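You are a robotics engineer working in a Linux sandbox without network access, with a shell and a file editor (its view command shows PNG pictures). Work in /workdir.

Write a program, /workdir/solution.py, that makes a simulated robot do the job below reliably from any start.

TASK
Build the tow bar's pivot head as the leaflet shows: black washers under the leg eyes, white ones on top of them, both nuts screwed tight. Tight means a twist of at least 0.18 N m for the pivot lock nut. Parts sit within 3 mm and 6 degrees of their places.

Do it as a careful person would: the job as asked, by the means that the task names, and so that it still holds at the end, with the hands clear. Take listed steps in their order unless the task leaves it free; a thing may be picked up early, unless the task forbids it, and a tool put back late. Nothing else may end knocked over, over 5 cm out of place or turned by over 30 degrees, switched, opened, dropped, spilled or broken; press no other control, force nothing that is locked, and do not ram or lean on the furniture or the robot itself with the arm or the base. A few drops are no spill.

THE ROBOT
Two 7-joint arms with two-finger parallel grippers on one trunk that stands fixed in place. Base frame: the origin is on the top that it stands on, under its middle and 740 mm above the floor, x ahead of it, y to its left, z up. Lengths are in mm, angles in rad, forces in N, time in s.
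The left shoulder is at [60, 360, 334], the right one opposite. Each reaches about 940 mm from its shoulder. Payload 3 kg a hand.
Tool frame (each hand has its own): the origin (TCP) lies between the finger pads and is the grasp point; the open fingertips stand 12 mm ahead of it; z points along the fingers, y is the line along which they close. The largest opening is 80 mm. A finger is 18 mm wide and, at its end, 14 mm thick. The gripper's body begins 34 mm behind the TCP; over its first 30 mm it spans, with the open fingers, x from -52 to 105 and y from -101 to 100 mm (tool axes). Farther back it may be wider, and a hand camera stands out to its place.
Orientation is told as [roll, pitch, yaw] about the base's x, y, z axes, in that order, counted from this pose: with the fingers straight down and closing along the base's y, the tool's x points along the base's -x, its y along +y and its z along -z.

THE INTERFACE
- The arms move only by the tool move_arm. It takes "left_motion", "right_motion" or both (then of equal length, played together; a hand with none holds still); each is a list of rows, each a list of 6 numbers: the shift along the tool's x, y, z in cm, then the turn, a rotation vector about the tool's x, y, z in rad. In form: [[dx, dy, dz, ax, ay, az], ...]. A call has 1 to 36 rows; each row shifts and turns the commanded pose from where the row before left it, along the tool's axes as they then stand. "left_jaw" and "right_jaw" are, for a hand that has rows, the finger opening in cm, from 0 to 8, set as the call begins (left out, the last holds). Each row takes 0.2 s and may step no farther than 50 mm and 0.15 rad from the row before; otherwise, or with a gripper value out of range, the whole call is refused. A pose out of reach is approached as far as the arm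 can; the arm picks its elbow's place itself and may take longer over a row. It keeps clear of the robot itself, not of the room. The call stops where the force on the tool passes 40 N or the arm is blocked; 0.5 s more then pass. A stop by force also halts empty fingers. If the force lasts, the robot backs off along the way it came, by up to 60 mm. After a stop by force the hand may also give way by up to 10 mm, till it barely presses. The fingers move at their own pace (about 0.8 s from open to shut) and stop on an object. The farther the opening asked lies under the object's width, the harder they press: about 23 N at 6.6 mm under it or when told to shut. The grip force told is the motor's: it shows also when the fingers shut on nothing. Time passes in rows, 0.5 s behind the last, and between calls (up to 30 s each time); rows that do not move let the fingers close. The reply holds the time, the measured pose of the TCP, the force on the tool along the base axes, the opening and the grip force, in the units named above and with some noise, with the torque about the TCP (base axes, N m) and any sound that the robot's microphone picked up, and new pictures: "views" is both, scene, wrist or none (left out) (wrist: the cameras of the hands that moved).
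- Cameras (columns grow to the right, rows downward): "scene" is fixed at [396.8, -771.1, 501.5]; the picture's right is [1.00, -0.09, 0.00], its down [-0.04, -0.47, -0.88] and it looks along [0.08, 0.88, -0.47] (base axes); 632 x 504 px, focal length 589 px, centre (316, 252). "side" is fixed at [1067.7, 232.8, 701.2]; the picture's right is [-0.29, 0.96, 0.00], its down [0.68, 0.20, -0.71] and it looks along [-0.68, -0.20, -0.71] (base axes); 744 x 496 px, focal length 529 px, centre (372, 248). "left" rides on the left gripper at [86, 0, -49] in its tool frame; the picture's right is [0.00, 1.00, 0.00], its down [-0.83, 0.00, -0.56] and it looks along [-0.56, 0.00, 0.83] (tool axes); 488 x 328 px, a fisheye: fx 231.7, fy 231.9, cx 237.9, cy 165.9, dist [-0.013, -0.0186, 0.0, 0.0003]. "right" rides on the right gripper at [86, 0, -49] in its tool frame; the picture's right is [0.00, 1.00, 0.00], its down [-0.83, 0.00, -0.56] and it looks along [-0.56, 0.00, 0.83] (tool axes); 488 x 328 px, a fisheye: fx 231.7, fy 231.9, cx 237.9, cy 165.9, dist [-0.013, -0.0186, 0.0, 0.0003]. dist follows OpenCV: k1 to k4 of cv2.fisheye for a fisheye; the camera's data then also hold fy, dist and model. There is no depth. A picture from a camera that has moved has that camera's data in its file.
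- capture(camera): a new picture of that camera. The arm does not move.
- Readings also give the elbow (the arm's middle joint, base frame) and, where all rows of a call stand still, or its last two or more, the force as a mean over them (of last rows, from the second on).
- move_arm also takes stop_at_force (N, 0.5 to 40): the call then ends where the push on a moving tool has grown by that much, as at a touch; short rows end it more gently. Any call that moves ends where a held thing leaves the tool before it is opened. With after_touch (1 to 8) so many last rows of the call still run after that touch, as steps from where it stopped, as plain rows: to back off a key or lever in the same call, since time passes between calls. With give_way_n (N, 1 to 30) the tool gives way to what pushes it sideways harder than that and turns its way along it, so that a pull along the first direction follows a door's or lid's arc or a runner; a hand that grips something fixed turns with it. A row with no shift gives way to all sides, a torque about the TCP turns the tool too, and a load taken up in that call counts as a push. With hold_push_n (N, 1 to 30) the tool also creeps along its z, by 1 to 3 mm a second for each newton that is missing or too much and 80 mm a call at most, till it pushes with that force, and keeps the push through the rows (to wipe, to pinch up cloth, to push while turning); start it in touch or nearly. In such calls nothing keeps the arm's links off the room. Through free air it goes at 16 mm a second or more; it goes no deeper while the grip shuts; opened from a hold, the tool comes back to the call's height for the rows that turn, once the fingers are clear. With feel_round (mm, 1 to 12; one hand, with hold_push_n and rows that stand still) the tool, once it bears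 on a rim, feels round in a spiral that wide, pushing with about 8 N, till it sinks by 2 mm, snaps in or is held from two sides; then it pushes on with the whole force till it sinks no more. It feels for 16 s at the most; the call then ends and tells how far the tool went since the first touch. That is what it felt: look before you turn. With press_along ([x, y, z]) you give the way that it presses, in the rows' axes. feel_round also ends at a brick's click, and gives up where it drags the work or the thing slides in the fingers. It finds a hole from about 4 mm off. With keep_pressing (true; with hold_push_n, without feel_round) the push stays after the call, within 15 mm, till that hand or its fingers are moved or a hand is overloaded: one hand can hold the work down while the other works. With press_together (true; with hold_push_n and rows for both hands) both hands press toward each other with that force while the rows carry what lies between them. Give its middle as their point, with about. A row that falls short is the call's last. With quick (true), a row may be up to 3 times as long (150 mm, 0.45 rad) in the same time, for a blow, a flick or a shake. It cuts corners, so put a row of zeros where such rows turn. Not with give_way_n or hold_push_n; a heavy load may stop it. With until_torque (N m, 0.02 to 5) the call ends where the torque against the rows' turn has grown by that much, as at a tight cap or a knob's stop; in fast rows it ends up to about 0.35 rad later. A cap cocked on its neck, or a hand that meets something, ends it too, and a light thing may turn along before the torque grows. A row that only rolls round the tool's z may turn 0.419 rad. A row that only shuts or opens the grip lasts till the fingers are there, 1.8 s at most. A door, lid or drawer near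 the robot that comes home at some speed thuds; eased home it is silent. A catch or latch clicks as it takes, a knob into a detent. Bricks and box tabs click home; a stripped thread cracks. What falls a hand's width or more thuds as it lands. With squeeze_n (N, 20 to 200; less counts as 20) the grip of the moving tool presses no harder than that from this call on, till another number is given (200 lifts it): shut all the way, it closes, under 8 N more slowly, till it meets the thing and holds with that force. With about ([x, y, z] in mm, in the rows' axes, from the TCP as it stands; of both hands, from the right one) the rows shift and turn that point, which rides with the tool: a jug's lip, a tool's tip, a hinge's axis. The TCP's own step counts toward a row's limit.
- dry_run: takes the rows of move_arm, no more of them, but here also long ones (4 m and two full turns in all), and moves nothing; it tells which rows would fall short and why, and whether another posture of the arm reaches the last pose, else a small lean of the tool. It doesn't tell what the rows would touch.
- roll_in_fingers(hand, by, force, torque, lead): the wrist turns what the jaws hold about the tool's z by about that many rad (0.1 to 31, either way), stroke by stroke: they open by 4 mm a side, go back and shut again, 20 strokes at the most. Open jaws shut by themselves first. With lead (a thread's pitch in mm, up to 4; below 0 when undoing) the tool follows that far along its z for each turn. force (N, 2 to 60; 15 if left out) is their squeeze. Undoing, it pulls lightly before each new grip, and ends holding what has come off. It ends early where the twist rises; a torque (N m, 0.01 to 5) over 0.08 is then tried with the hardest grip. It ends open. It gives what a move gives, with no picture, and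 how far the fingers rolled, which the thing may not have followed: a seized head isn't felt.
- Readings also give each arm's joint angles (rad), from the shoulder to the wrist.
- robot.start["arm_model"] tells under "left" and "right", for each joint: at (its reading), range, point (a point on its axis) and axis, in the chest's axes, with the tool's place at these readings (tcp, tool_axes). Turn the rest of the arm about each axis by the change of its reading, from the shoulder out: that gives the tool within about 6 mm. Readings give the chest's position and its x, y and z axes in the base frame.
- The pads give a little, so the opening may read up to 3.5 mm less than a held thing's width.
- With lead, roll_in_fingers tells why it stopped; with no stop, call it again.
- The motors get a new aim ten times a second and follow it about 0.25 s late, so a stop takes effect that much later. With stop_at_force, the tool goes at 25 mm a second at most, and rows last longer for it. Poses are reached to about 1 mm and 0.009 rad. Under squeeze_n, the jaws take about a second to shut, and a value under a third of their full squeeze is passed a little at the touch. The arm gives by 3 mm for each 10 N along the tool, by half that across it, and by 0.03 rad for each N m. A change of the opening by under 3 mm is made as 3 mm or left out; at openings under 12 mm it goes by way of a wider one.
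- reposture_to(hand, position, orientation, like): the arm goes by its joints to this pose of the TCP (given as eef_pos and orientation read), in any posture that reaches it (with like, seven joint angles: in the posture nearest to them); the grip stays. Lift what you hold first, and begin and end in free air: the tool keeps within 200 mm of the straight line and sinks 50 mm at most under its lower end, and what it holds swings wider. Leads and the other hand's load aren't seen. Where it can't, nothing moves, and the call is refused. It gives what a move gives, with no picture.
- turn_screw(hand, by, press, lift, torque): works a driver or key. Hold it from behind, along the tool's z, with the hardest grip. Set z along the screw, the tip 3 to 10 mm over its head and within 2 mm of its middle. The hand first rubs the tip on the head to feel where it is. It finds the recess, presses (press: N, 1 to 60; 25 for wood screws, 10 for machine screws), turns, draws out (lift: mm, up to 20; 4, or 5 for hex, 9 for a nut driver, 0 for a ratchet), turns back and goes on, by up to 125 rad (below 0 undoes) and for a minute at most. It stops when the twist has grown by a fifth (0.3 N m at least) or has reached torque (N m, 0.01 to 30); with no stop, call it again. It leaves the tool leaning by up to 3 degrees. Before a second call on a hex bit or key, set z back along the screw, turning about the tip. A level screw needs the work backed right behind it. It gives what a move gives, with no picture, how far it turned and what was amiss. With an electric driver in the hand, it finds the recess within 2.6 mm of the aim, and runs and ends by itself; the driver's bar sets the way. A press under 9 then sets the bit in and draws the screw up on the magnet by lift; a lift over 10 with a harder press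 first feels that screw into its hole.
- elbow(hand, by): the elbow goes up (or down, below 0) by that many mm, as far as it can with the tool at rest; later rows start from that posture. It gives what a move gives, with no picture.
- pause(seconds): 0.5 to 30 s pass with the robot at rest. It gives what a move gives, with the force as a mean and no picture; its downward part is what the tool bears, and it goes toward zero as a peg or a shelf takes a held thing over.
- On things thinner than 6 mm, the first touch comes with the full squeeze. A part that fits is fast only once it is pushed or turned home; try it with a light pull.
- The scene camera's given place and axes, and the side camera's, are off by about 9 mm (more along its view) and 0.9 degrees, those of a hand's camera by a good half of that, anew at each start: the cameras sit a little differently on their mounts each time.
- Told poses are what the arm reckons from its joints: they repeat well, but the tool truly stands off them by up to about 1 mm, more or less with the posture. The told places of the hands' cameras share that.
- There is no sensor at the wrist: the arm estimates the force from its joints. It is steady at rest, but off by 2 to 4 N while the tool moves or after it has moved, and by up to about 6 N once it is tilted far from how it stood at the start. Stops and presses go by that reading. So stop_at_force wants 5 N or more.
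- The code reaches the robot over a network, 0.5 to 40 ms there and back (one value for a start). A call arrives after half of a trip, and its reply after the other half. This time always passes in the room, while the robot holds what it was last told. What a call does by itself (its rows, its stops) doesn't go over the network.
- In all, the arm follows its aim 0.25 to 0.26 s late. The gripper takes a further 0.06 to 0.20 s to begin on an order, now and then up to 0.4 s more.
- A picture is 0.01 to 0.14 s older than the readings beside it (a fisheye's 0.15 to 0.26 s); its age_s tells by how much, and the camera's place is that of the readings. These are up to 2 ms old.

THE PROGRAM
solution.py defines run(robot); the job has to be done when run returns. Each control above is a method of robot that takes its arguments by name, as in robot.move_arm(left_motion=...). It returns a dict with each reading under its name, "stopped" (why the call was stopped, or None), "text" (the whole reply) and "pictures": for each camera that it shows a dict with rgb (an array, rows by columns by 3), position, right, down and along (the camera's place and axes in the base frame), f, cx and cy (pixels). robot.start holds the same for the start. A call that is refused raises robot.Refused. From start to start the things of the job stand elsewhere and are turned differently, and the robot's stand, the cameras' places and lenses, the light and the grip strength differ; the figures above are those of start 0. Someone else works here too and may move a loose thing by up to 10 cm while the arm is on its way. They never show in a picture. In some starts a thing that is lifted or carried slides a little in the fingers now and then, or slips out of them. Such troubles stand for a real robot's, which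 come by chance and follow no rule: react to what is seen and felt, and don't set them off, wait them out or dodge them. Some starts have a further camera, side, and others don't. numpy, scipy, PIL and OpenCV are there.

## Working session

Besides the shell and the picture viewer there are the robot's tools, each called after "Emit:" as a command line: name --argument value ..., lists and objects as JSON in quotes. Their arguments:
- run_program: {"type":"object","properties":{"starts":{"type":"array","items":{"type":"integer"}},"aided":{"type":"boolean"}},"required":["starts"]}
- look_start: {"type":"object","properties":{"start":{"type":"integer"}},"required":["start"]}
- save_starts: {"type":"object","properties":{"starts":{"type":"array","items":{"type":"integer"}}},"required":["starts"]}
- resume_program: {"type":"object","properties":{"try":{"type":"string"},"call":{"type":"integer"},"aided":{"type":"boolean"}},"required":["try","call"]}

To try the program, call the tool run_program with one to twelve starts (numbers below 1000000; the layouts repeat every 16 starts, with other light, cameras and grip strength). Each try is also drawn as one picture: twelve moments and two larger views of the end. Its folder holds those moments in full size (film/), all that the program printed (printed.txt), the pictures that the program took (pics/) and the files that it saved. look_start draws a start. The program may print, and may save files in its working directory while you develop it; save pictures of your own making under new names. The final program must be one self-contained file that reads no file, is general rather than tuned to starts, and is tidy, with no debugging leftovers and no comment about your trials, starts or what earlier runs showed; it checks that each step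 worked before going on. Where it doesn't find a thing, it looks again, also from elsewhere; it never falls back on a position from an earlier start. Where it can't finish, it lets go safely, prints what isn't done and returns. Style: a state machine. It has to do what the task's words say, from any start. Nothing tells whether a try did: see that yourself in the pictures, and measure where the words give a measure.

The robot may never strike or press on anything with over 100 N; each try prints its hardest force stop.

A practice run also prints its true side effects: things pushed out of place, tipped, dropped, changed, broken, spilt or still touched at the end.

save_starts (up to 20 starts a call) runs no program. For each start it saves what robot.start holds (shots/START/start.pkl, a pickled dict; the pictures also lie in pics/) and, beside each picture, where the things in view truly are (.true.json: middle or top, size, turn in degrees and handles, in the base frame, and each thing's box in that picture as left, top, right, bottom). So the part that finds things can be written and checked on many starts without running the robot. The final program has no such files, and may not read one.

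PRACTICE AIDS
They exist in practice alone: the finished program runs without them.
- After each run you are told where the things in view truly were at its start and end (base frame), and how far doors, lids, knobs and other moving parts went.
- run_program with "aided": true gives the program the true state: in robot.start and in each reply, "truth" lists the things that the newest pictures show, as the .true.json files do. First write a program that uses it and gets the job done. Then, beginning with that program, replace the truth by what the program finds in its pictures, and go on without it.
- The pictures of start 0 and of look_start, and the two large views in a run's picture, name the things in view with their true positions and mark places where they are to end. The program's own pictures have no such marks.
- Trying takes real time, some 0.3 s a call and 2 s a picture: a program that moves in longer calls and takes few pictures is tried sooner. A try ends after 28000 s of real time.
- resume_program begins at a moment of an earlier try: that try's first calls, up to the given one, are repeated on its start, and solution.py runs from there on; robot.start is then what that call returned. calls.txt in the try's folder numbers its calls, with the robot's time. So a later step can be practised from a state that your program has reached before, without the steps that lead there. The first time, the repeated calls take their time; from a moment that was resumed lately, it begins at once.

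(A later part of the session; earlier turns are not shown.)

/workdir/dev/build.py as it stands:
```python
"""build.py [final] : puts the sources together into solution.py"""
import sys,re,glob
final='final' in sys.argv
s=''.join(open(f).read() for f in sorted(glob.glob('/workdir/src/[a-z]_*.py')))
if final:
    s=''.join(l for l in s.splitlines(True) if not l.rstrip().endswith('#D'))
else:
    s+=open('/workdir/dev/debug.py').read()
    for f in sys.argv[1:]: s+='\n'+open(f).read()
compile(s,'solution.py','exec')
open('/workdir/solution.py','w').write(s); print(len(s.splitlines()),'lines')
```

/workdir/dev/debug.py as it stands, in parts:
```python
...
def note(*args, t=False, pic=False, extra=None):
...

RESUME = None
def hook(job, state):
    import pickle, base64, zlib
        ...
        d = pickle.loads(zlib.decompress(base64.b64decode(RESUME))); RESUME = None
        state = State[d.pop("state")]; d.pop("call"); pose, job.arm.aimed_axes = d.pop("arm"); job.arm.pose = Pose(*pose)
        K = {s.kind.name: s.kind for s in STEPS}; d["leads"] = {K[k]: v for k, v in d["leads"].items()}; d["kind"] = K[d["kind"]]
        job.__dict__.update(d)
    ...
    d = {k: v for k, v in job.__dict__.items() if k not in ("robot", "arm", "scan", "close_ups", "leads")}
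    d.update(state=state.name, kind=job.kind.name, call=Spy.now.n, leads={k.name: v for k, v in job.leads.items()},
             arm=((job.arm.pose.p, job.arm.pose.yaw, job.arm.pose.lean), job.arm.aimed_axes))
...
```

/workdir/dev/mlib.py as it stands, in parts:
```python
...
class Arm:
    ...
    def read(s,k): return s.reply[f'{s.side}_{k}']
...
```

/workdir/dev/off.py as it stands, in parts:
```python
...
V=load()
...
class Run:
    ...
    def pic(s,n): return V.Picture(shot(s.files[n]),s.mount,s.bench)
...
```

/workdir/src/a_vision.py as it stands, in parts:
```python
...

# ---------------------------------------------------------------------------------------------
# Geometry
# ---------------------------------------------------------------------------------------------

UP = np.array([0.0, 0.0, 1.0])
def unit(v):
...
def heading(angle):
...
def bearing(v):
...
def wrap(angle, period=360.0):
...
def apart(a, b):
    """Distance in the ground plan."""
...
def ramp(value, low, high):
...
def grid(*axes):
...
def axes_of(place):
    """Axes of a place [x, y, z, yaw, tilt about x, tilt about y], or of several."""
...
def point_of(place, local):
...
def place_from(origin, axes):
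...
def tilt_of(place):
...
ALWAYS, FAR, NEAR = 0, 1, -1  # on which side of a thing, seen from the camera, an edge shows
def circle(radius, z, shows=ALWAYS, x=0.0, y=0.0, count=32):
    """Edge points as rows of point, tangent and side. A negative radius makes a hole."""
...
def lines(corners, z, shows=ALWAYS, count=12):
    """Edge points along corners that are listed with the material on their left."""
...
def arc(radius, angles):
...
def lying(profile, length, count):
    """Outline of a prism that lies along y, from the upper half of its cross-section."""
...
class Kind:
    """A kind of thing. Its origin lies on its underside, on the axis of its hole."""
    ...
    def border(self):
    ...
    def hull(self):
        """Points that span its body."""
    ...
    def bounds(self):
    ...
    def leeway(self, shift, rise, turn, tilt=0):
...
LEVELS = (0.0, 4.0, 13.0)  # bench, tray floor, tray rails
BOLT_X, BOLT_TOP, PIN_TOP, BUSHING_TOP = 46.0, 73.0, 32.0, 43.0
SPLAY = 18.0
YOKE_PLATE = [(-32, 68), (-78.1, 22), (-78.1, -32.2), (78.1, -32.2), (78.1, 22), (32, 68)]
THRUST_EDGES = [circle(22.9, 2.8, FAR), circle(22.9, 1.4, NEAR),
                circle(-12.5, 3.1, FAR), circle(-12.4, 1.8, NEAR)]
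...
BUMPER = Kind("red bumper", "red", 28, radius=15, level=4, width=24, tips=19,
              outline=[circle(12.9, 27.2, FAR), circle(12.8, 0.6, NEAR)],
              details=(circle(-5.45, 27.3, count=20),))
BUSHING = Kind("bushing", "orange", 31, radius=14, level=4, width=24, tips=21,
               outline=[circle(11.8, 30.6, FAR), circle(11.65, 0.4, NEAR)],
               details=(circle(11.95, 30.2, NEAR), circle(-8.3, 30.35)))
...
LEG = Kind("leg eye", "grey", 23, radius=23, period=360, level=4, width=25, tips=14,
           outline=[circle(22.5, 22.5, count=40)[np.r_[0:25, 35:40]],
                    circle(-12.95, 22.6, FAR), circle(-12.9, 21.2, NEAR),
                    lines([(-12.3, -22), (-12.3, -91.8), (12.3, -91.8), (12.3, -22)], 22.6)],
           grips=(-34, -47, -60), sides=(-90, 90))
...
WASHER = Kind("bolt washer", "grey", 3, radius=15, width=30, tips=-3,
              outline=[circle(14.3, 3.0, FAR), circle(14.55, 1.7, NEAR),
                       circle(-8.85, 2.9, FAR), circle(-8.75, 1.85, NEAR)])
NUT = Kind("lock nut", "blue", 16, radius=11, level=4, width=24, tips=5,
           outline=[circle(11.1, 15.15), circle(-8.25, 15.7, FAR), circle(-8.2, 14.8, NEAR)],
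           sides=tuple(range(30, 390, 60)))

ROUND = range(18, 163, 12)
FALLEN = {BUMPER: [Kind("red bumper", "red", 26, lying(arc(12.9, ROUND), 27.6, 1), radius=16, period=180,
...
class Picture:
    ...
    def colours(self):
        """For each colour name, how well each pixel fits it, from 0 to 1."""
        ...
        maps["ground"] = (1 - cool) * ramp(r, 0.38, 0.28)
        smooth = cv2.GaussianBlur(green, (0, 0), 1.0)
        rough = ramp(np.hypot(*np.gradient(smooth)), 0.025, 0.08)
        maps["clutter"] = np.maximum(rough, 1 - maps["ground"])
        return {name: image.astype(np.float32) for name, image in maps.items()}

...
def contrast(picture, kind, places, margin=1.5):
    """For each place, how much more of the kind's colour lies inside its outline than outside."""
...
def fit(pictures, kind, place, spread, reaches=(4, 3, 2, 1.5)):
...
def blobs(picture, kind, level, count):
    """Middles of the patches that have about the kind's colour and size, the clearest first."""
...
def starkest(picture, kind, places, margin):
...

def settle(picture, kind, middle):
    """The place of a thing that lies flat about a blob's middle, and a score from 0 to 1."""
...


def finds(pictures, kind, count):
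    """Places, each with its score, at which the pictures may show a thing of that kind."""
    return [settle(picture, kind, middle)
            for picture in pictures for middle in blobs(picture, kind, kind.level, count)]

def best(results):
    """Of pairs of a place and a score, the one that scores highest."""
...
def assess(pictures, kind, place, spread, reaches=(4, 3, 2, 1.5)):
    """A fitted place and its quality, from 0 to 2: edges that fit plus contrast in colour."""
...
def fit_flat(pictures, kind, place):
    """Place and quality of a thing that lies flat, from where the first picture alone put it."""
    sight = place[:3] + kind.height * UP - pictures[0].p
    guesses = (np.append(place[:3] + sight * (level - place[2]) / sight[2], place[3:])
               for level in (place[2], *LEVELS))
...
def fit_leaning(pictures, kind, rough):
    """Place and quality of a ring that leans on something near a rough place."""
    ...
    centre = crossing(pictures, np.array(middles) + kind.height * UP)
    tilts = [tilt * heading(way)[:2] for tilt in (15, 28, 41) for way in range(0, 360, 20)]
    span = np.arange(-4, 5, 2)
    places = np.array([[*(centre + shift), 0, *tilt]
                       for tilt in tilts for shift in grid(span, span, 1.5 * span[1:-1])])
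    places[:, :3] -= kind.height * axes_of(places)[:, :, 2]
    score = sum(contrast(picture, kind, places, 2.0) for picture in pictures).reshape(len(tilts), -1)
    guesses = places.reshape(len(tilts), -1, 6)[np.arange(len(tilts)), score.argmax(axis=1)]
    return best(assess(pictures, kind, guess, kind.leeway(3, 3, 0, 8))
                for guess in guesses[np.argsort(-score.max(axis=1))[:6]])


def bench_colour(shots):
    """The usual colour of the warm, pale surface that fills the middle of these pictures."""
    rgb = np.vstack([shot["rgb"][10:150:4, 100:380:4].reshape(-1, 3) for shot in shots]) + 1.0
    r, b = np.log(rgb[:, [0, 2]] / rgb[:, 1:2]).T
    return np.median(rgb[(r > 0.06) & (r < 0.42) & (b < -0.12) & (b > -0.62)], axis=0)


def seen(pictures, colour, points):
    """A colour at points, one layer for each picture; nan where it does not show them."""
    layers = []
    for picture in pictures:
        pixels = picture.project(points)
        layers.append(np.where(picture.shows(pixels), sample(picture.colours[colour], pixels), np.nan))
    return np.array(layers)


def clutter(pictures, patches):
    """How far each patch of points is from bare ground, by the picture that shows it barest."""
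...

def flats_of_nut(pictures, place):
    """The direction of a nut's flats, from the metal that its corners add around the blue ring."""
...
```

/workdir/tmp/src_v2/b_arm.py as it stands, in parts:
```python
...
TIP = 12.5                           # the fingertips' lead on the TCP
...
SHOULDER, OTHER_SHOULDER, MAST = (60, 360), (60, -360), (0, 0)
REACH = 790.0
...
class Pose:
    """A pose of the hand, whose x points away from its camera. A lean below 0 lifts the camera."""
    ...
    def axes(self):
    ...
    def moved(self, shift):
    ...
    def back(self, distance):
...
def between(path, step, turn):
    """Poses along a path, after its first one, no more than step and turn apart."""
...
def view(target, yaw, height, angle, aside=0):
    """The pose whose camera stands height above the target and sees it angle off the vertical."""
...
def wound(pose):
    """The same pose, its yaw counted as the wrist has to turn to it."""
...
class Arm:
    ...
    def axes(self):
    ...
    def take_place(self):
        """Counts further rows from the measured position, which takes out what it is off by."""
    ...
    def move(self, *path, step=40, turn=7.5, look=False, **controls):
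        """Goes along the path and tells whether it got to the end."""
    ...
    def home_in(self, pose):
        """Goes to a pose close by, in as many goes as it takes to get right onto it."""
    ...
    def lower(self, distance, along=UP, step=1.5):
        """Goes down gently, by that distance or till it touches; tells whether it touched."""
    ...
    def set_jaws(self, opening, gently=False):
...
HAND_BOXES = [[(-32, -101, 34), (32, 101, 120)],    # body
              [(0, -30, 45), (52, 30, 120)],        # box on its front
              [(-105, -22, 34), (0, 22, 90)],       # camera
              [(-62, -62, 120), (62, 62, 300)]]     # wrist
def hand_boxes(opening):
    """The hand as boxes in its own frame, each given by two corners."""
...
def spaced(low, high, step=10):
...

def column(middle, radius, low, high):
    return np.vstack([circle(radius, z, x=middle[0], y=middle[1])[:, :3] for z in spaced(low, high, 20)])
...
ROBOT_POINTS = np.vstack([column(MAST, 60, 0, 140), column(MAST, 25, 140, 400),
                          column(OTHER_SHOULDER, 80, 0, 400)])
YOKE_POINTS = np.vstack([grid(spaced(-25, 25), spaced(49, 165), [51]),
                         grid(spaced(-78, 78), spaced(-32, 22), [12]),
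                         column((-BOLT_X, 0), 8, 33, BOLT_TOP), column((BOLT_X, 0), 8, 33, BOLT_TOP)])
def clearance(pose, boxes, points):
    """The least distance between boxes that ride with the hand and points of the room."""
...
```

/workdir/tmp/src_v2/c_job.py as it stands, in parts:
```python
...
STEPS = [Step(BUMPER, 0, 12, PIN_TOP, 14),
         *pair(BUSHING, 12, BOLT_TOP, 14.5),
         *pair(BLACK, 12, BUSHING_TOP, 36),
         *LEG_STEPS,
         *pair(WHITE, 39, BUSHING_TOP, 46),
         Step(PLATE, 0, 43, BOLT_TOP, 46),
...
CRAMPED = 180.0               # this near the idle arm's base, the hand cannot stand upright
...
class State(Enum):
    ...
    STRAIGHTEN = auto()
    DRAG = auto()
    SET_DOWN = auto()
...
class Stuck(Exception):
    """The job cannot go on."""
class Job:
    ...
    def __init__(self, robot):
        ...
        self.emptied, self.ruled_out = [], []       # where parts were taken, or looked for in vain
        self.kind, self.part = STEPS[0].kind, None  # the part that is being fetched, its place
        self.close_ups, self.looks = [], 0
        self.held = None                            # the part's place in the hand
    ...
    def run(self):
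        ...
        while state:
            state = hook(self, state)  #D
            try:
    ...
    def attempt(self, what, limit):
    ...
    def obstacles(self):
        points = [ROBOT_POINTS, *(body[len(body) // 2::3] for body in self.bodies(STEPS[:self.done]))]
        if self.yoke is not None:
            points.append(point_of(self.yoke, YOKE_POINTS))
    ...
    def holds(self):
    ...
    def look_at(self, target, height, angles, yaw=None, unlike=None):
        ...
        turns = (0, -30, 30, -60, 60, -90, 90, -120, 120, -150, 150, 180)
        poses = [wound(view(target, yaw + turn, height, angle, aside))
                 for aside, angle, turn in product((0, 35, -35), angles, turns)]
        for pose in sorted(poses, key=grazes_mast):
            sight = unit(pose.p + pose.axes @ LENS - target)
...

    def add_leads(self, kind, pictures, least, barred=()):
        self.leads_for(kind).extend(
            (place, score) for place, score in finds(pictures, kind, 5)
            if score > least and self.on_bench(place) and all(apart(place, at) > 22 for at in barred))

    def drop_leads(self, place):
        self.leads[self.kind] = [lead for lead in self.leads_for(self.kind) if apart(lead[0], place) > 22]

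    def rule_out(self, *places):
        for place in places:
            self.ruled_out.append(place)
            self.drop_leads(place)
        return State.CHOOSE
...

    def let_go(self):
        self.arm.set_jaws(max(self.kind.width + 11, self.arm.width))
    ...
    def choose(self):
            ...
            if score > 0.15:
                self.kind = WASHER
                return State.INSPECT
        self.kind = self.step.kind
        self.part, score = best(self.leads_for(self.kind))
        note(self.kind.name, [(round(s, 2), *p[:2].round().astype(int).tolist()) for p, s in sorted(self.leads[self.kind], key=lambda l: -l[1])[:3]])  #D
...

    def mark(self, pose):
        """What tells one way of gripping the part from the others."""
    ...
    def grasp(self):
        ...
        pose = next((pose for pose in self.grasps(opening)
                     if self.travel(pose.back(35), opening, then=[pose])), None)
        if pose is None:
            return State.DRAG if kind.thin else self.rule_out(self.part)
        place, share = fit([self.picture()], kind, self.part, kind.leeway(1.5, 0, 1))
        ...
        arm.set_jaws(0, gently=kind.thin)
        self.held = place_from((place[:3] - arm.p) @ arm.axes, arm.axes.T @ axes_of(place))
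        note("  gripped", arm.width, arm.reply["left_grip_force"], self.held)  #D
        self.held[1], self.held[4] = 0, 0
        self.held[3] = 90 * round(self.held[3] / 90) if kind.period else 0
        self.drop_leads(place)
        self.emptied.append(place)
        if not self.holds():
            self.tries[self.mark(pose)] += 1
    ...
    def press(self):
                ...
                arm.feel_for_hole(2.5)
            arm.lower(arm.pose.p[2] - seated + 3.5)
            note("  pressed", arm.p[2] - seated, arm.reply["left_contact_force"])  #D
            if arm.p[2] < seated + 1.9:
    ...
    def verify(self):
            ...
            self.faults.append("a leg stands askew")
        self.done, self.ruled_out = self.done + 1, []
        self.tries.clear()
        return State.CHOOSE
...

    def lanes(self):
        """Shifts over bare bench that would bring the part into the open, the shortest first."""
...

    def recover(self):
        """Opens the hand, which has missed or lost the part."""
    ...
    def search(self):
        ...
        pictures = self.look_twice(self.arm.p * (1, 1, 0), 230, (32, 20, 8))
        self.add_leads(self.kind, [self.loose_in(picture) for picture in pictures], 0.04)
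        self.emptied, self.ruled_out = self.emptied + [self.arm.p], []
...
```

```bash
cd /workdir && python3 - <<'E'
def sub(s,a,b,n=1):
    assert s.count(a)>=1,a
    assert n!=1 or s.count(a)==1,('many',a)
    return s.replace(a,b)
def cut(s,a,b,new):
    i=s.index(a); j=s.index(b,i); return s[:i]+new+s[j:]
p='src/a_vision.py'; s=open(p).read()
s=cut(s,'ROUND = range','\n\n# ------','''# How the parts that can topple look when they have.
ROUND = range(18, 163, 12)
FALLEN = {
    BUMPER: [replace(BUMPER, height=26, outline=lying(arc(12.9, ROUND), 27.6, 1), details=(),
                     period=180, level=0, tips=6, sides=(-90, 90))],
    BUSHING: [replace(BUSHING, height=24, outline=lying(arc(11.9, ROUND), 30.6, 1), details=(),
                      radius=16, period=180, level=0, tips=6, sides=(-90, 90))],
    NUT: [Kind("lock nut on its side", "grey", 24, lying(arc(13.8, range(0, 181, 60)), 15, 6), radius=14,
               period=180, width=26, tips=5, sides=(-90, 90)),
          Kind("upturned lock nut", "grey", 16, radius=13, period=60, width=24, tips=7,
               outline=[lines(HEXAGON, 15, FAR, 6), lines(HEXAGON, 1, NEAR, 6)],
               details=(circle(-8, 16),), sides=tuple(range(0, 360, 60)))]}
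''')
s=sub(s,'THRUST_EDGES = ','HEXAGON = arc(13.8, range(0, 361, 60))\nTHRUST_EDGES = ')
s=sub(s,'''        smooth = cv2.GaussianBlur(green, (0, 0), 1.0)
        rough = ramp(np.hypot(*np.gradient(smooth)), 0.025, 0.08)
        maps["clutter"] = np.maximum(rough, 1 - maps["ground"])
''','''        yellow = ramp(cv2.GaussianBlur(b, (0, 0), 1.0), -0.55, -0.85)
        steps = [np.hypot(*np.gradient(cv2.GaussianBlur(image, (0, 0), 1.0))) for image in (green, yellow / 2)]
        maps["clutter"] = np.maximum(ramp(np.maximum(*steps), 0.025, 0.08), 1 - maps["ground"])
''')
s=cut(s,'def settle(','def finds(','''def tilted(kind, centres, tilts, step):
    """Places of a ring, tilted by these angles and every way, with its top's middle at the centres."""
    places = np.array([[*centre, 0, *tilt * heading(way)[:2]]
                       for tilt in tilts for way in range(0, 360, step) for centre in centres])
    places[:, :3] -= kind.height * axes_of(places)[:, :, 2]
    return places


def settle(picture, kind, middle, leaning=False):
    """The place of a thing that lies about a blob's middle, and a score from 0 to 1."""
    span = np.linspace(-1, 1, 9) * min(0.8 * kind.radius, 28)
    yaws = np.arange(0, kind.period, 7.5) if kind.period else [0]
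    places = grid(middle[0] + span, middle[1] + span, [middle[2]], yaws, [0], [0])
    places[:, :3] -= kind.middle * axes_of(places)[:, :, 1]
    if leaning:
        centres = grid(span[2:-2], span[2:-2], [0]) + middle + kind.height * UP
        places = tilted(kind, centres + 7 * unit(picture.p - middle), (20, 38), 30)
    step = span[1] - span[0]
    place = starkest(picture, kind, places, max(1.5, 0.8 * step))
    for scale in (0.5, 0.25):
        span = np.arange(-2, 3) * scale
        moves = grid(span * step, span * step, [0], span * 6 if kind.period else [0], [0], [0])
        place = starkest(picture, kind, place + moves, max(1.2, scale * step))
    place, share = fit([picture], kind, place, kind.leeway(3, 6, 3, 8 * leaning))
    return place, share * float(contrast(picture, kind, place)[0])


def make_out(picture, kind, middle):
    """The same, whether it lies flat or, being a ring, leans on something."""
    flat = settle(picture, kind, middle)
    return best([flat, settle(picture, kind, middle, True)]) if kind.thin and flat[1] < 0.3 else flat


''')
s=sub(s,'''    return [settle(picture, kind, middle)
''','''    return [make_out(picture, kind, middle)
''')
s=sub(s,'''(level - place[2]) / sight[2], place[3:])''','''(level - place[2]) / sight[2], (place[3], 0, 0))''')
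s=cut(s,'''    tilts = [tilt * heading(way)''','def bench_colour','''    span = np.arange(-4, 5, 2)
    centres = centre + grid(span, span, 1.5 * span[1:-1])
    places = tilted(kind, centres, (15, 28, 41), 20)
    score = sum(contrast(picture, kind, places, 2.0) for picture in pictures).reshape(-1, len(centres))
    guesses = places.reshape(len(score), -1, 6)[np.arange(len(score)), score.argmax(axis=1)]
    return best(assess(pictures, kind, guess, kind.leeway(3, 3, 0, 8))
                for guess in [rough, *guesses[np.argsort(-score.max(axis=1))[:6]]])


def measure(pictures, kind, rough):
    """A thing's place by pictures from two sides, and the quality of the fit."""
    place, quality = fit_flat(pictures, kind, rough)
    leaning, merit = (fit_leaning(pictures, kind, rough) if kind.thin
                      else assess(pictures, kind, place, kind.leeway(4, 4, 4, 8), (6, 5, 3, 2, 1.5)))
    note("  " + kind.name[-9:], place[:4], quality, "leaning", leaning, merit, pic=True)  #D
    if merit > quality + 0.1 and tilt_of(leaning) > 5:
        return leaning, merit
    level = min(LEVELS, key=lambda z: abs(z - place[2]))
    if abs(level - place[2]) < 2.5:
        place[2] = level
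        place = fit(pictures, kind, place, kind.leeway(3, 0, 3))[0]
    return place, quality * (0 <= place[2] < 60)


''')
s=sub(s,'''def flats_of_nut(''','''def crowding(pictures, points):
    """How many of these points may lie in a loose thing or a tray, for all that the pictures show."""
    points = points[points[:, 2] < TALLEST]
    if not len(points):
        return 0
    ground = np.nan_to_num(seen(pictures, "ground", points)).max(axis=0) > 0.5
    bare = clutter(pictures, points[:, None]) < 0.5
    return int((~np.where(points[:, 2] < LEVELS[-1] + 1, bare, ground)).sum())


def flats_of_nut(''')
s=sub(s,'BOLT_X, BOLT_TOP,','TALLEST = 37.0             # top of the tallest loose part\nBOLT_X, BOLT_TOP,')
open(p,'w').write(s)

p='src/b_arm.py'; s=open(p).read()
s=sub(s,'''def column(middle''','''HAND_POINTS = np.vstack([grid(*(spaced(a, b, 12) for a, b in zip(*box))) for box in HAND_BOXES[:3]])


def hand_at(pose):
    """Points that fill the hand's body."""
    return pose.p + HAND_POINTS @ pose.axes.T


def column(middle''')
s=sub(s,'spaced(-32, 22), [12])','spaced(-32, 22), [5])')
open(p,'w').write(s)

p='src/c_job.py'; s=open(p).read()
s=sub(s,'''        self.kind, self.part = STEPS[0].kind, None  # the part that is being fetched, its place
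''','''        self.sought = STEPS[0].kind                 # the kind of part that is being fetched
        self.kind, self.part = self.sought, None    # how it lies, and where
''')
s=sub(s,'''        points = [ROBOT_POINTS, *(body[len(body) // 2::3] for body in self.bodies(STEPS[:self.done]))]
''','''        fixed = [step for step in STEPS[:self.done] if self.leg is None or step != self.leg_step()]
        points = [ROBOT_POINTS, *(body[len(body) // 2::3] for body in self.bodies(fixed))]
''')
s=sub(s,'''        poses = [wound(view(target, yaw + turn, height, angle, aside))
                 for aside, angle, turn in product((0, 35, -35), angles, turns)]
''','''        poses = [wound(view(target, yaw + turn, height + lift, angle, aside))
                 for aside, lift, angle, turn in product((0, 35, -35), (0, 50), angles, turns)]
''')
s=cut(s,'    def add_leads(','    def rule_out','''    def add_leads(self, kind, pictures, least, barred=()):
        found = finds(pictures, kind, 5)
        for fallen in FALLEN.get(kind, ()):
            found += [(place, 0.5 * score) for place, score in finds(pictures, fallen, 5)]
        self.leads_for(kind).extend(
            (place, score) for place, score in found
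            if score > least and self.on_bench(place) and all(apart(place, at) > 22 for at in barred))

    def drop_leads(self, place):
        self.leads[self.sought] = [lead for lead in self.leads_for(self.sought) if apart(lead[0], place) > 22]

''')
s=sub(s,'''                self.kind = WASHER
''','''                self.sought = WASHER
''')
s=cut(s,'''        self.kind = self.step.kind
        self.part, score''','    def mark(','''        self.sought = self.step.kind
        self.part, score = best(self.leads_for(self.sought))
        note(self.sought.name, [(round(s, 2), *p[:2].round().astype(int).tolist()) for p, s in sorted(self.leads[self.sought], key=lambda l: -l[1])[:3]])  #D
        if self.part is None or score < 0.12 and (self.emptied or len(self.ruled_out) > 10):
            return State.SURVEY
        return State.INSPECT

    def inspect(self):
        """Measures the part from two sides, and makes sure that it is what it seemed."""
        sought, middle = self.sought, self.sought.bounds.mean(axis=0)
        self.attempt(f"make out a {sought.name}", 90)
        yaw = self.arm.pose.yaw + 90 * self.looks
        self.looks += 1
        first = self.look_at(point_of(self.part, middle), 160, (22, 32, 42), yaw)
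        if not first:
            return self.rule_out(self.part)
        first, roughs = self.loose_in(first), {}
        for kind in (sought, *FALLEN.get(sought, ())):
            near = [m for m in blobs(first, kind, self.part[2], 12) if apart(m, self.part) < 25]
            roughs[kind] = best(make_out(first, kind, m) for m in [self.part[:3], *near])
        rough, score = best(roughs.values())
        second = score > 0.04 and self.look_at(point_of(rough, middle), 115, (42, 20, 48), unlike=first)
        if not second:
            note("  nothing there", score, pic=True)  #D
            self.add_leads(sought, [first], 0.12, self.ruled_out)
            return self.rule_out(self.part)
        self.close_ups = [first, self.loose_in(second)]
        fits = {kind: measure(self.close_ups, kind, roughs[kind][0]) for kind in roughs}
        self.kind, quality = best((kind, fits[kind][1] - 0.15 * (kind is not sought)) for kind in fits)
        if quality > 1.05:
            self.drop_leads(self.part)
            self.part = fits[self.kind][0]
            self.leads_for(sought).append((self.part, 1.0))
            return State.GRASP
        if quality > 0.6 and self.looks < 3 + (quality > 0.9):
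            self.part = rough
            return State.INSPECT
        self.add_leads(sought, self.close_ups, 0.12, self.ruled_out)
        return self.rule_out(self.part, rough)

    def grasps(self, opening):
        """The hand's poses that would grip the part, those with most room for the fingers first."""
        kind, place = self.kind, self.part
        feet = [point_of(place, (0, grip, kind.tips)) for grip in kind.grips]
        yaws = np.array(kind.sides or range(0, 360, 15), float)
        yaws += flats_of_nut(self.close_ups, place) if kind is NUT else place[3]
        leans = [0] if kind.thin else [0, -30, -45] if kind is self.sought else [14, 7, 0, -30, -45]
        if kind.thin and tilt_of(place) > 8:
            downhill = bearing(axes_of(place)[:, 2])
            drop = kind.width / 2 * np.sin(np.radians(tilt_of(place)))
            feet = [place[:3] + 6 * heading(downhill) - min(4, drop - 1) * UP]
            yaws = (downhill, downhill + 180)
        across = np.linspace(kind.width / 2 + 3, opening / 2 + 15, 8)
        prints = grid(np.linspace(-10, 10, 9), np.append(across, -across), [0])
        room, boxes, ranked = self.obstacles(), hand_boxes(opening), []
        for (rank, foot), yaw, lean in product(enumerate(feet), yaws, leans):
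            pose = wound(Pose(foot, yaw, lean)).back(TIP)
            ground = foot * (1, 1, 0) + place[2] * UP + prints @ Pose(foot, yaw).axes.T
            cost = (clutter(self.close_ups, ground) + 0.15 * rank - lean / 30
                    + 0.1 * crowding(self.close_ups + self.scan, hand_at(pose))
                    + 0.3 * ramp(clearance(pose, boxes, room), 25, 3) + 0.5 * self.tries[self.mark(pose)]
                    + 0.25 * (kind is LEG and yaw > place[3]) + abs(pose.yaw - self.arm.pose.yaw) / 2000)
            ranked.append((cost, pose))
        return [pose for _, pose in sorted(ranked, key=lambda entry: entry[0])]

''')
s=sub(s,'''if self.travel(pose.back(35), opening, then=[pose])), None)''','''if self.travel(pose.back(35), opening, then=[pose.back(max(-kind.tips, 0))])), None)''')
s=sub(s,'return State.DRAG if kind.thin','return State.HOOK if kind.thin')
s=sub(s,'    DRAG = auto()','    HOOK = auto()')
s=sub(s,'''        self.held = place_from((place[:3] - arm.p) @ arm.axes, arm.axes.T @ axes_of(place))
''','''        self.take_up(place)
''')
s=sub(s,'''        self.held[3] = 90 * round(self.held[3] / 90) if kind.period else 0
        self.drop_leads(place)
        self.emptied.append(place)
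''','''        self.held[3] = 30 * round(self.held[3] / 30) if kind.period else 0
''')
s=sub(s,'''    def let_go(self):''','''    def take_up(self, place):
        """Notes that the part at this place is in the hand now."""
        arm = self.arm
        self.held = place_from((place[:3] - arm.p) @ arm.axes, arm.axes.T @ axes_of(place))
        self.drop_leads(self.part)
        self.emptied.append(self.part)

    def let_go(self):''')
s=sub(s,'''            arm.lower(arm.pose.p[2] - seated + 3.5)
''','''            if arm.lower(arm.pose.p[2] - seated + 3.5):
                arm.move(arm.pose.moved(-3 * UP), step=1)
''')
s=sub(s,'''        self.done, self.ruled_out = self.done + 1, []
''','''        self.done, self.ruled_out, self.leg = self.done + 1, [], None
''')
s=cut(s,'    def lanes(','    def recover(','''    def hooks(self, opening, lean):
        """The hand's poses with one fingertip in a ring's hole and bare ground up to the other one."""
        strips = [grid(spaced(-10, 10, 2.5), y + spaced(0, 8, 2), [0])
                  for y in np.arange(self.kind.radius + 7, opening + 14, 7)]
        room, boxes, poses = self.obstacles(), hand_boxes(opening), []
        for yaw, side in product(range(0, 360, 5), (1, -1)):
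            pose = wound(Pose(self.part[:3], yaw, lean))
            lane = pose.p + np.array(strips) * side @ Pose(pose.p, yaw).axes.T
            if clutter(self.close_ups, lane).max() < 0.15:
                poses.append(pose.moved(pose.axes @ (9 * np.sign(lean), side * (opening / 2 + 7), TIP)))
        return sorted(filter(within_reach, poses), key=lambda pose: -clearance(pose, boxes, room))[:8]

    def hook(self):
        """Draws a ring that the hand cannot get at to itself by the hole, and grips it by the wall."""
        self.attempt(f"get at the {self.kind.name}", 6)
        arm = self.arm
        ways = ((pose, opening) for lean in (-35, 17, -45, -48) for opening in (30, 80)
                for pose in self.hooks(opening, lean))
        pose = next((pose for pose, opening in ways
                     if self.travel(pose.moved(25 * UP), opening, then=[pose], look=False)), None)
        if pose is None:
            return self.rule_out(self.part)
        if arm.home_in(pose.moved(9 * UP)) and not arm.lower(5, step=1):
            arm.lower(6, step=1)
        note("  touch", pose.p, pose.yaw, pose.lean, arm.width, arm.p - pose.p, arm.reply["left_contact_force"])  #D
        arm.set_jaws(0, gently=True)
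        note("  shut", arm.p - pose.p, arm.reply["left_contact_force"], arm.width)  #D
        wall = self.kind.radius - np.hypot(*self.kind.border[:, :2].T).min()
        self.take_up(self.part + np.append(unit((pose.p - self.part[:3]) * (1, 1, 0))
                                           * (apart(pose.p, self.part) - self.kind.radius + wall / 2), (0, 0, 0)))
        self.kind = replace(self.kind, width=wall)
        arm.move(arm.pose.moved(25 * UP), step=4)
        return State.SET_DOWN if self.holds() else State.RECOVER

    def patch(self):
        """Points that cover the ground that the part and the fingers need."""
        radius = np.linalg.norm(self.kind.hull[:, :2] - (0, self.kind.grips[0]), axis=1).max() + 24
        points = grid(spaced(-radius, radius, 4), spaced(-radius, radius, 4), [0])
        return points[np.linalg.norm(points, axis=1) < radius]

    def bare_spots(self):
        """Places well apart that the last survey showed bare, the nearest first."""
        spots = point_of(self.yoke, grid(np.arange(-340, 341, 20), np.arange(-120, 141, 20), [0]))
        room, boxes, chosen = self.obstacles(), hand_boxes(60), []
        spots = spots[clutter(self.scan, spots[:, None] + self.patch()) < 0.04]
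        for spot in sorted(spots, key=lambda spot: apart(spot, self.arm.p)):
            if (apart(spot, OTHER_SHOULDER) > CRAMPED + 50 and apart(spot, SHOULDER) < REACH - 70
                    and self.on_bench(spot) and not self.under_legs(spot, 65)
                    and all(apart(spot, other) > 40 for other in chosen)
                    and any(clearance(Pose(spot + TIP * UP, self.yoke[3] + turn), boxes, room) > 15
                            for turn in (0, 90, 180))):
                chosen.append(spot)
        return chosen

    def hand_laying(self, spot, yaw):
        """The hand's pose that lays the part on the spot: level, or tipped up if it has fallen over."""
        fallen = self.kind in FALLEN.get(self.sought, ())
        for lean in np.linspace(max(self.held[5] - 90 * fallen, -54), 0, 28):
            pose = wound(Pose(spot, yaw, lean))
            load = point_of(self.held, self.kind.hull) @ pose.axes.T
            middle = pose.axes @ point_of(self.held, (0, self.kind.grips[0], self.kind.height / 2))
            pose = pose.moved(-np.append(middle[:2], load[:, 2].min()))
            if hand_at(pose)[:, 2].min() > 6:
                break
        return pose

    def set_down(self):
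        """Lays the part on a bare spot, to be gripped anew when it is due."""
        self.attempt(f"lay the {self.kind.name} down", 10)
        arm, patch = self.arm, self.patch()
        for spot in self.bare_spots():
            poses = [self.hand_laying(spot, arm.pose.yaw + wrap(turn)) for turn in range(0, 360, 20)]
            poses = [pose for pose in poses if not crowding(self.scan, hand_at(pose))]
            picture = poses and self.look_at(spot, 150, (16, 28))
            if not picture or np.nansum(seen([picture], "clutter", spot + patch)) > 0.05 * len(patch):
                continue
            poses.sort(key=lambda pose: abs(pose.yaw - arm.pose.yaw))
            if any(self.travel(pose.moved(25 * UP), then=[pose.moved(5 * UP)], look=False) for pose in poses):
                arm.lower(31)
                note("  set down", spot, arm.p, arm.pose.yaw, arm.pose.lean, bool(arm.reply["stopped"]))  #D
                place = place_from(arm.p + arm.axes @ self.held[:3], arm.axes @ axes_of(self.held))
                self.leads_for(self.sought).append((place * (1, 1, 0, 1, 0, 0), 1.1))
                self.let_go()
                arm.move(arm.pose.back(40), step=10)
                return State.CHOOSE
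        if self.holds():
            raise Stuck(f"found no bare spot for the {self.kind.name}")
        return State.RECOVER

''')
s=sub(s,'''self.add_leads(self.kind, [self.loose_in(picture) for picture in pictures], 0.04)''','''self.add_leads(self.sought, [self.loose_in(picture) for picture in pictures], 0.04)''')
open(p,'w').write(s)
E
python3 - <<'E'
p='/workdir/dev/debug.py'; s=open(p).read()
s=s.replace('def hook(job, state):','def watch(job, state):').replace('''d["kind"] = K[d["kind"]]''','''d["sought"] = K[d.get("sought", d["kind"])]; d["kind"] = K.get(d["kind"], d["sought"])''').replace('kind=job.kind.name,','kind=job.kind.name, sought=job.sought.name,')
s=s.replace('''state = State[d.pop("state")]; d.pop("call");''','''state = State[GOTO or d["state"]]; d.pop("state"); d.pop("call");''').replace('RESUME = None\ndef','RESUME = GOTO = None\ndef')
open(p,'w').write(s)
p='/workdir/src/c_job.py'; s=open(p).read()
s=s.replace('state = hook(self, state)','state = watch(self, state)'); open(p,'w').write(s)
p='/workdir/dev/lg.py'; s=open(p).read(); s=s.replace("'DRAG'","'DRAG','HOOK'"); open(p,'w').write(s)
E
python3 dev/build.py; cat > dev/e11.py <<'E'
import sys,time; sys.path.insert(0,'dev')
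from off import *
R=Run('028_start33')
for n in (3,7,8,105,109,121):
    t=time.time(); f=V.finds([R.pic(n)],V.WASHER,5); print(n,round(time.time()-t,1),[(round(s,2),pl.round().astype(int).tolist()) for pl,s in f if s>.03])
R=Run('028_start38'); ims=[]
for n in (88,89,3):
    p=R.pic(n); ims.append((p.colours['clutter']*255).astype(np.uint8))
cv2.imwrite('tmp/a.png',np.hstack(ims)[::-1,::-1])
E
python3 dev/e11.py
```

```text
1624 lines
3 0.2 [(0.33, [91, -174, 4, 0, 28, -32]), (0.08, [292, -164, 6, 0, 30, 14]), (0.05, [207, -198, 9, 0, 32, 15]), (0.05, [267, -142, 9, 0, 19, 29]), (0.07, [227, -224, 6, 0, 20, 30])]
7 0.2 [(0.08, [-8, -109, 8, 0, 19, 4]), (0.06, [219, -198, 8, 0, 31, -17]), (0.05, [291, -154, 8, 0, -20, -35]), (0.05, [215, -221, 6, 0, 0, 37]), (0.13, [208, -220, 6, 0, 43, 5])]
8 0.2 [(0.32, [492, -135, -3, 0, 0, 0]), (0.05, [72, -169, -2, 0, 0, 0]), (0.05, [218, -222, 8, 0, -30, -17]), (0.09, [263, -136, 6, 0, -16, -27]), (0.07, [286, -160, 8, 0, -28, -19])]
105 0.2 [(0.05, [374, -78, 5, 0, -17, -2]), (0.35, [90, -174, 5, 0, 26, -32])]
109 0.2 [(0.05, [433, -163, 6, 0, 37, -17]), (0.04, [74, -177, 3, 0, 18, 6])]
121 0.2 [(0.05, [-23, -133, 5, 0, 23, -31]), (0.04, [93, -177, 5, 0, 26, -37]), (0.12, [88, -181, 1, 0, 14, -30]), (0.05, [87, -177, 1, 0, 23, -27])]
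```

View /workdir/tmp/a.png

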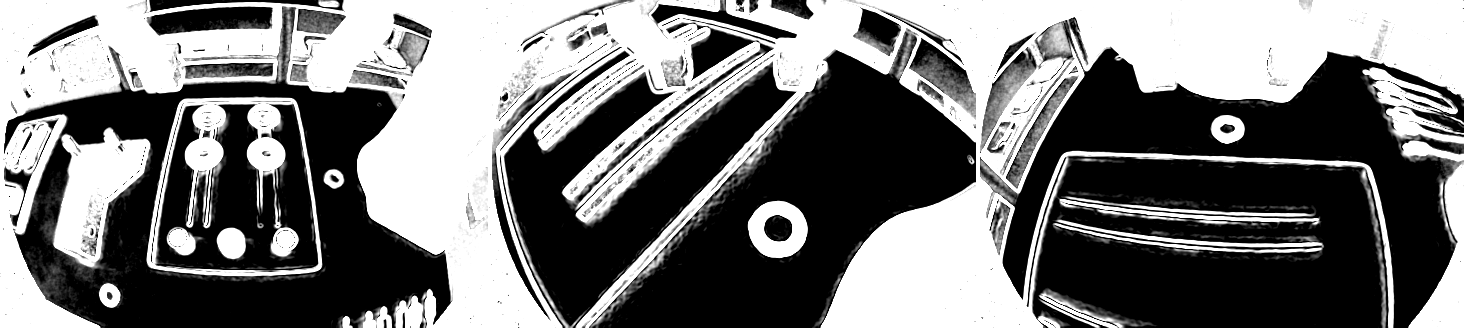

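```bash
cd /workdir && python3 - <<'E'
p='src/c_job.py'; s=open(p).read()
a='''        yaw = self.arm.pose.yaw + 90 * self.looks
        self.looks += 1
'''
b='''        facing = bearing(-axes_of(self.part)[:, 2]) if tilt_of(self.part) > 20 else self.arm.pose.yaw
        yaw, self.looks = facing + (0, 60, -60, 180)[self.looks], self.looks + 1
'''
assert a in s; open(p,'w').write(s.replace(a,b))
E
cat > dev/drops.py <<'E'

_carry = Job.carry
DROPPED = Counter()
def carry(self):
    global RNG
    if not DROPPED: RNG = np.random.default_rng(int(self.mount[0] * 1e4) % 9973 + SEED); DROPPED[-1] = 1
    if DROPPED[self.done] < TIMES.get(self.done, 0):
        DROPPED[self.done] += 1
        arm = self.arm; arm.take_place()
        way = next(filter(None, (self.way_to(g, arm.width) for g in self.hand_over_seat(BOLT_TOP + 10))), None)
        if way:
            poses = list(between([arm.pose, *way], 10, 5))
            k = int(RNG.uniform(0.15, 1.0) * len(poses))
            path = [way[0]] * bool(poses[k].p[2] > way[0].p[2] - 1) + [replace(poses[k], lean=poses[k].lean + RNG.uniform(-22, 10) * (2 if self.kind is NUT else 1))]
            arm.move(*path, step=25)
            note("  DROP", self.kind.name, arm.p)
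            arm.set_jaws(self.kind.width + 12); arm.set_jaws(0)
            arm.move(replace(arm.pose, lean=0.0))
            return State.RECOVER
    return _carry(self)
Job.carry = carry
E
echo "SEED=1; TIMES={0:2,1:1,2:2,5:1,6:1,9:2,12:1,13:2}" > dev/plan.py; python3 dev/build.py dev/drops.py dev/plan.py
```

```text
1648 lines
```

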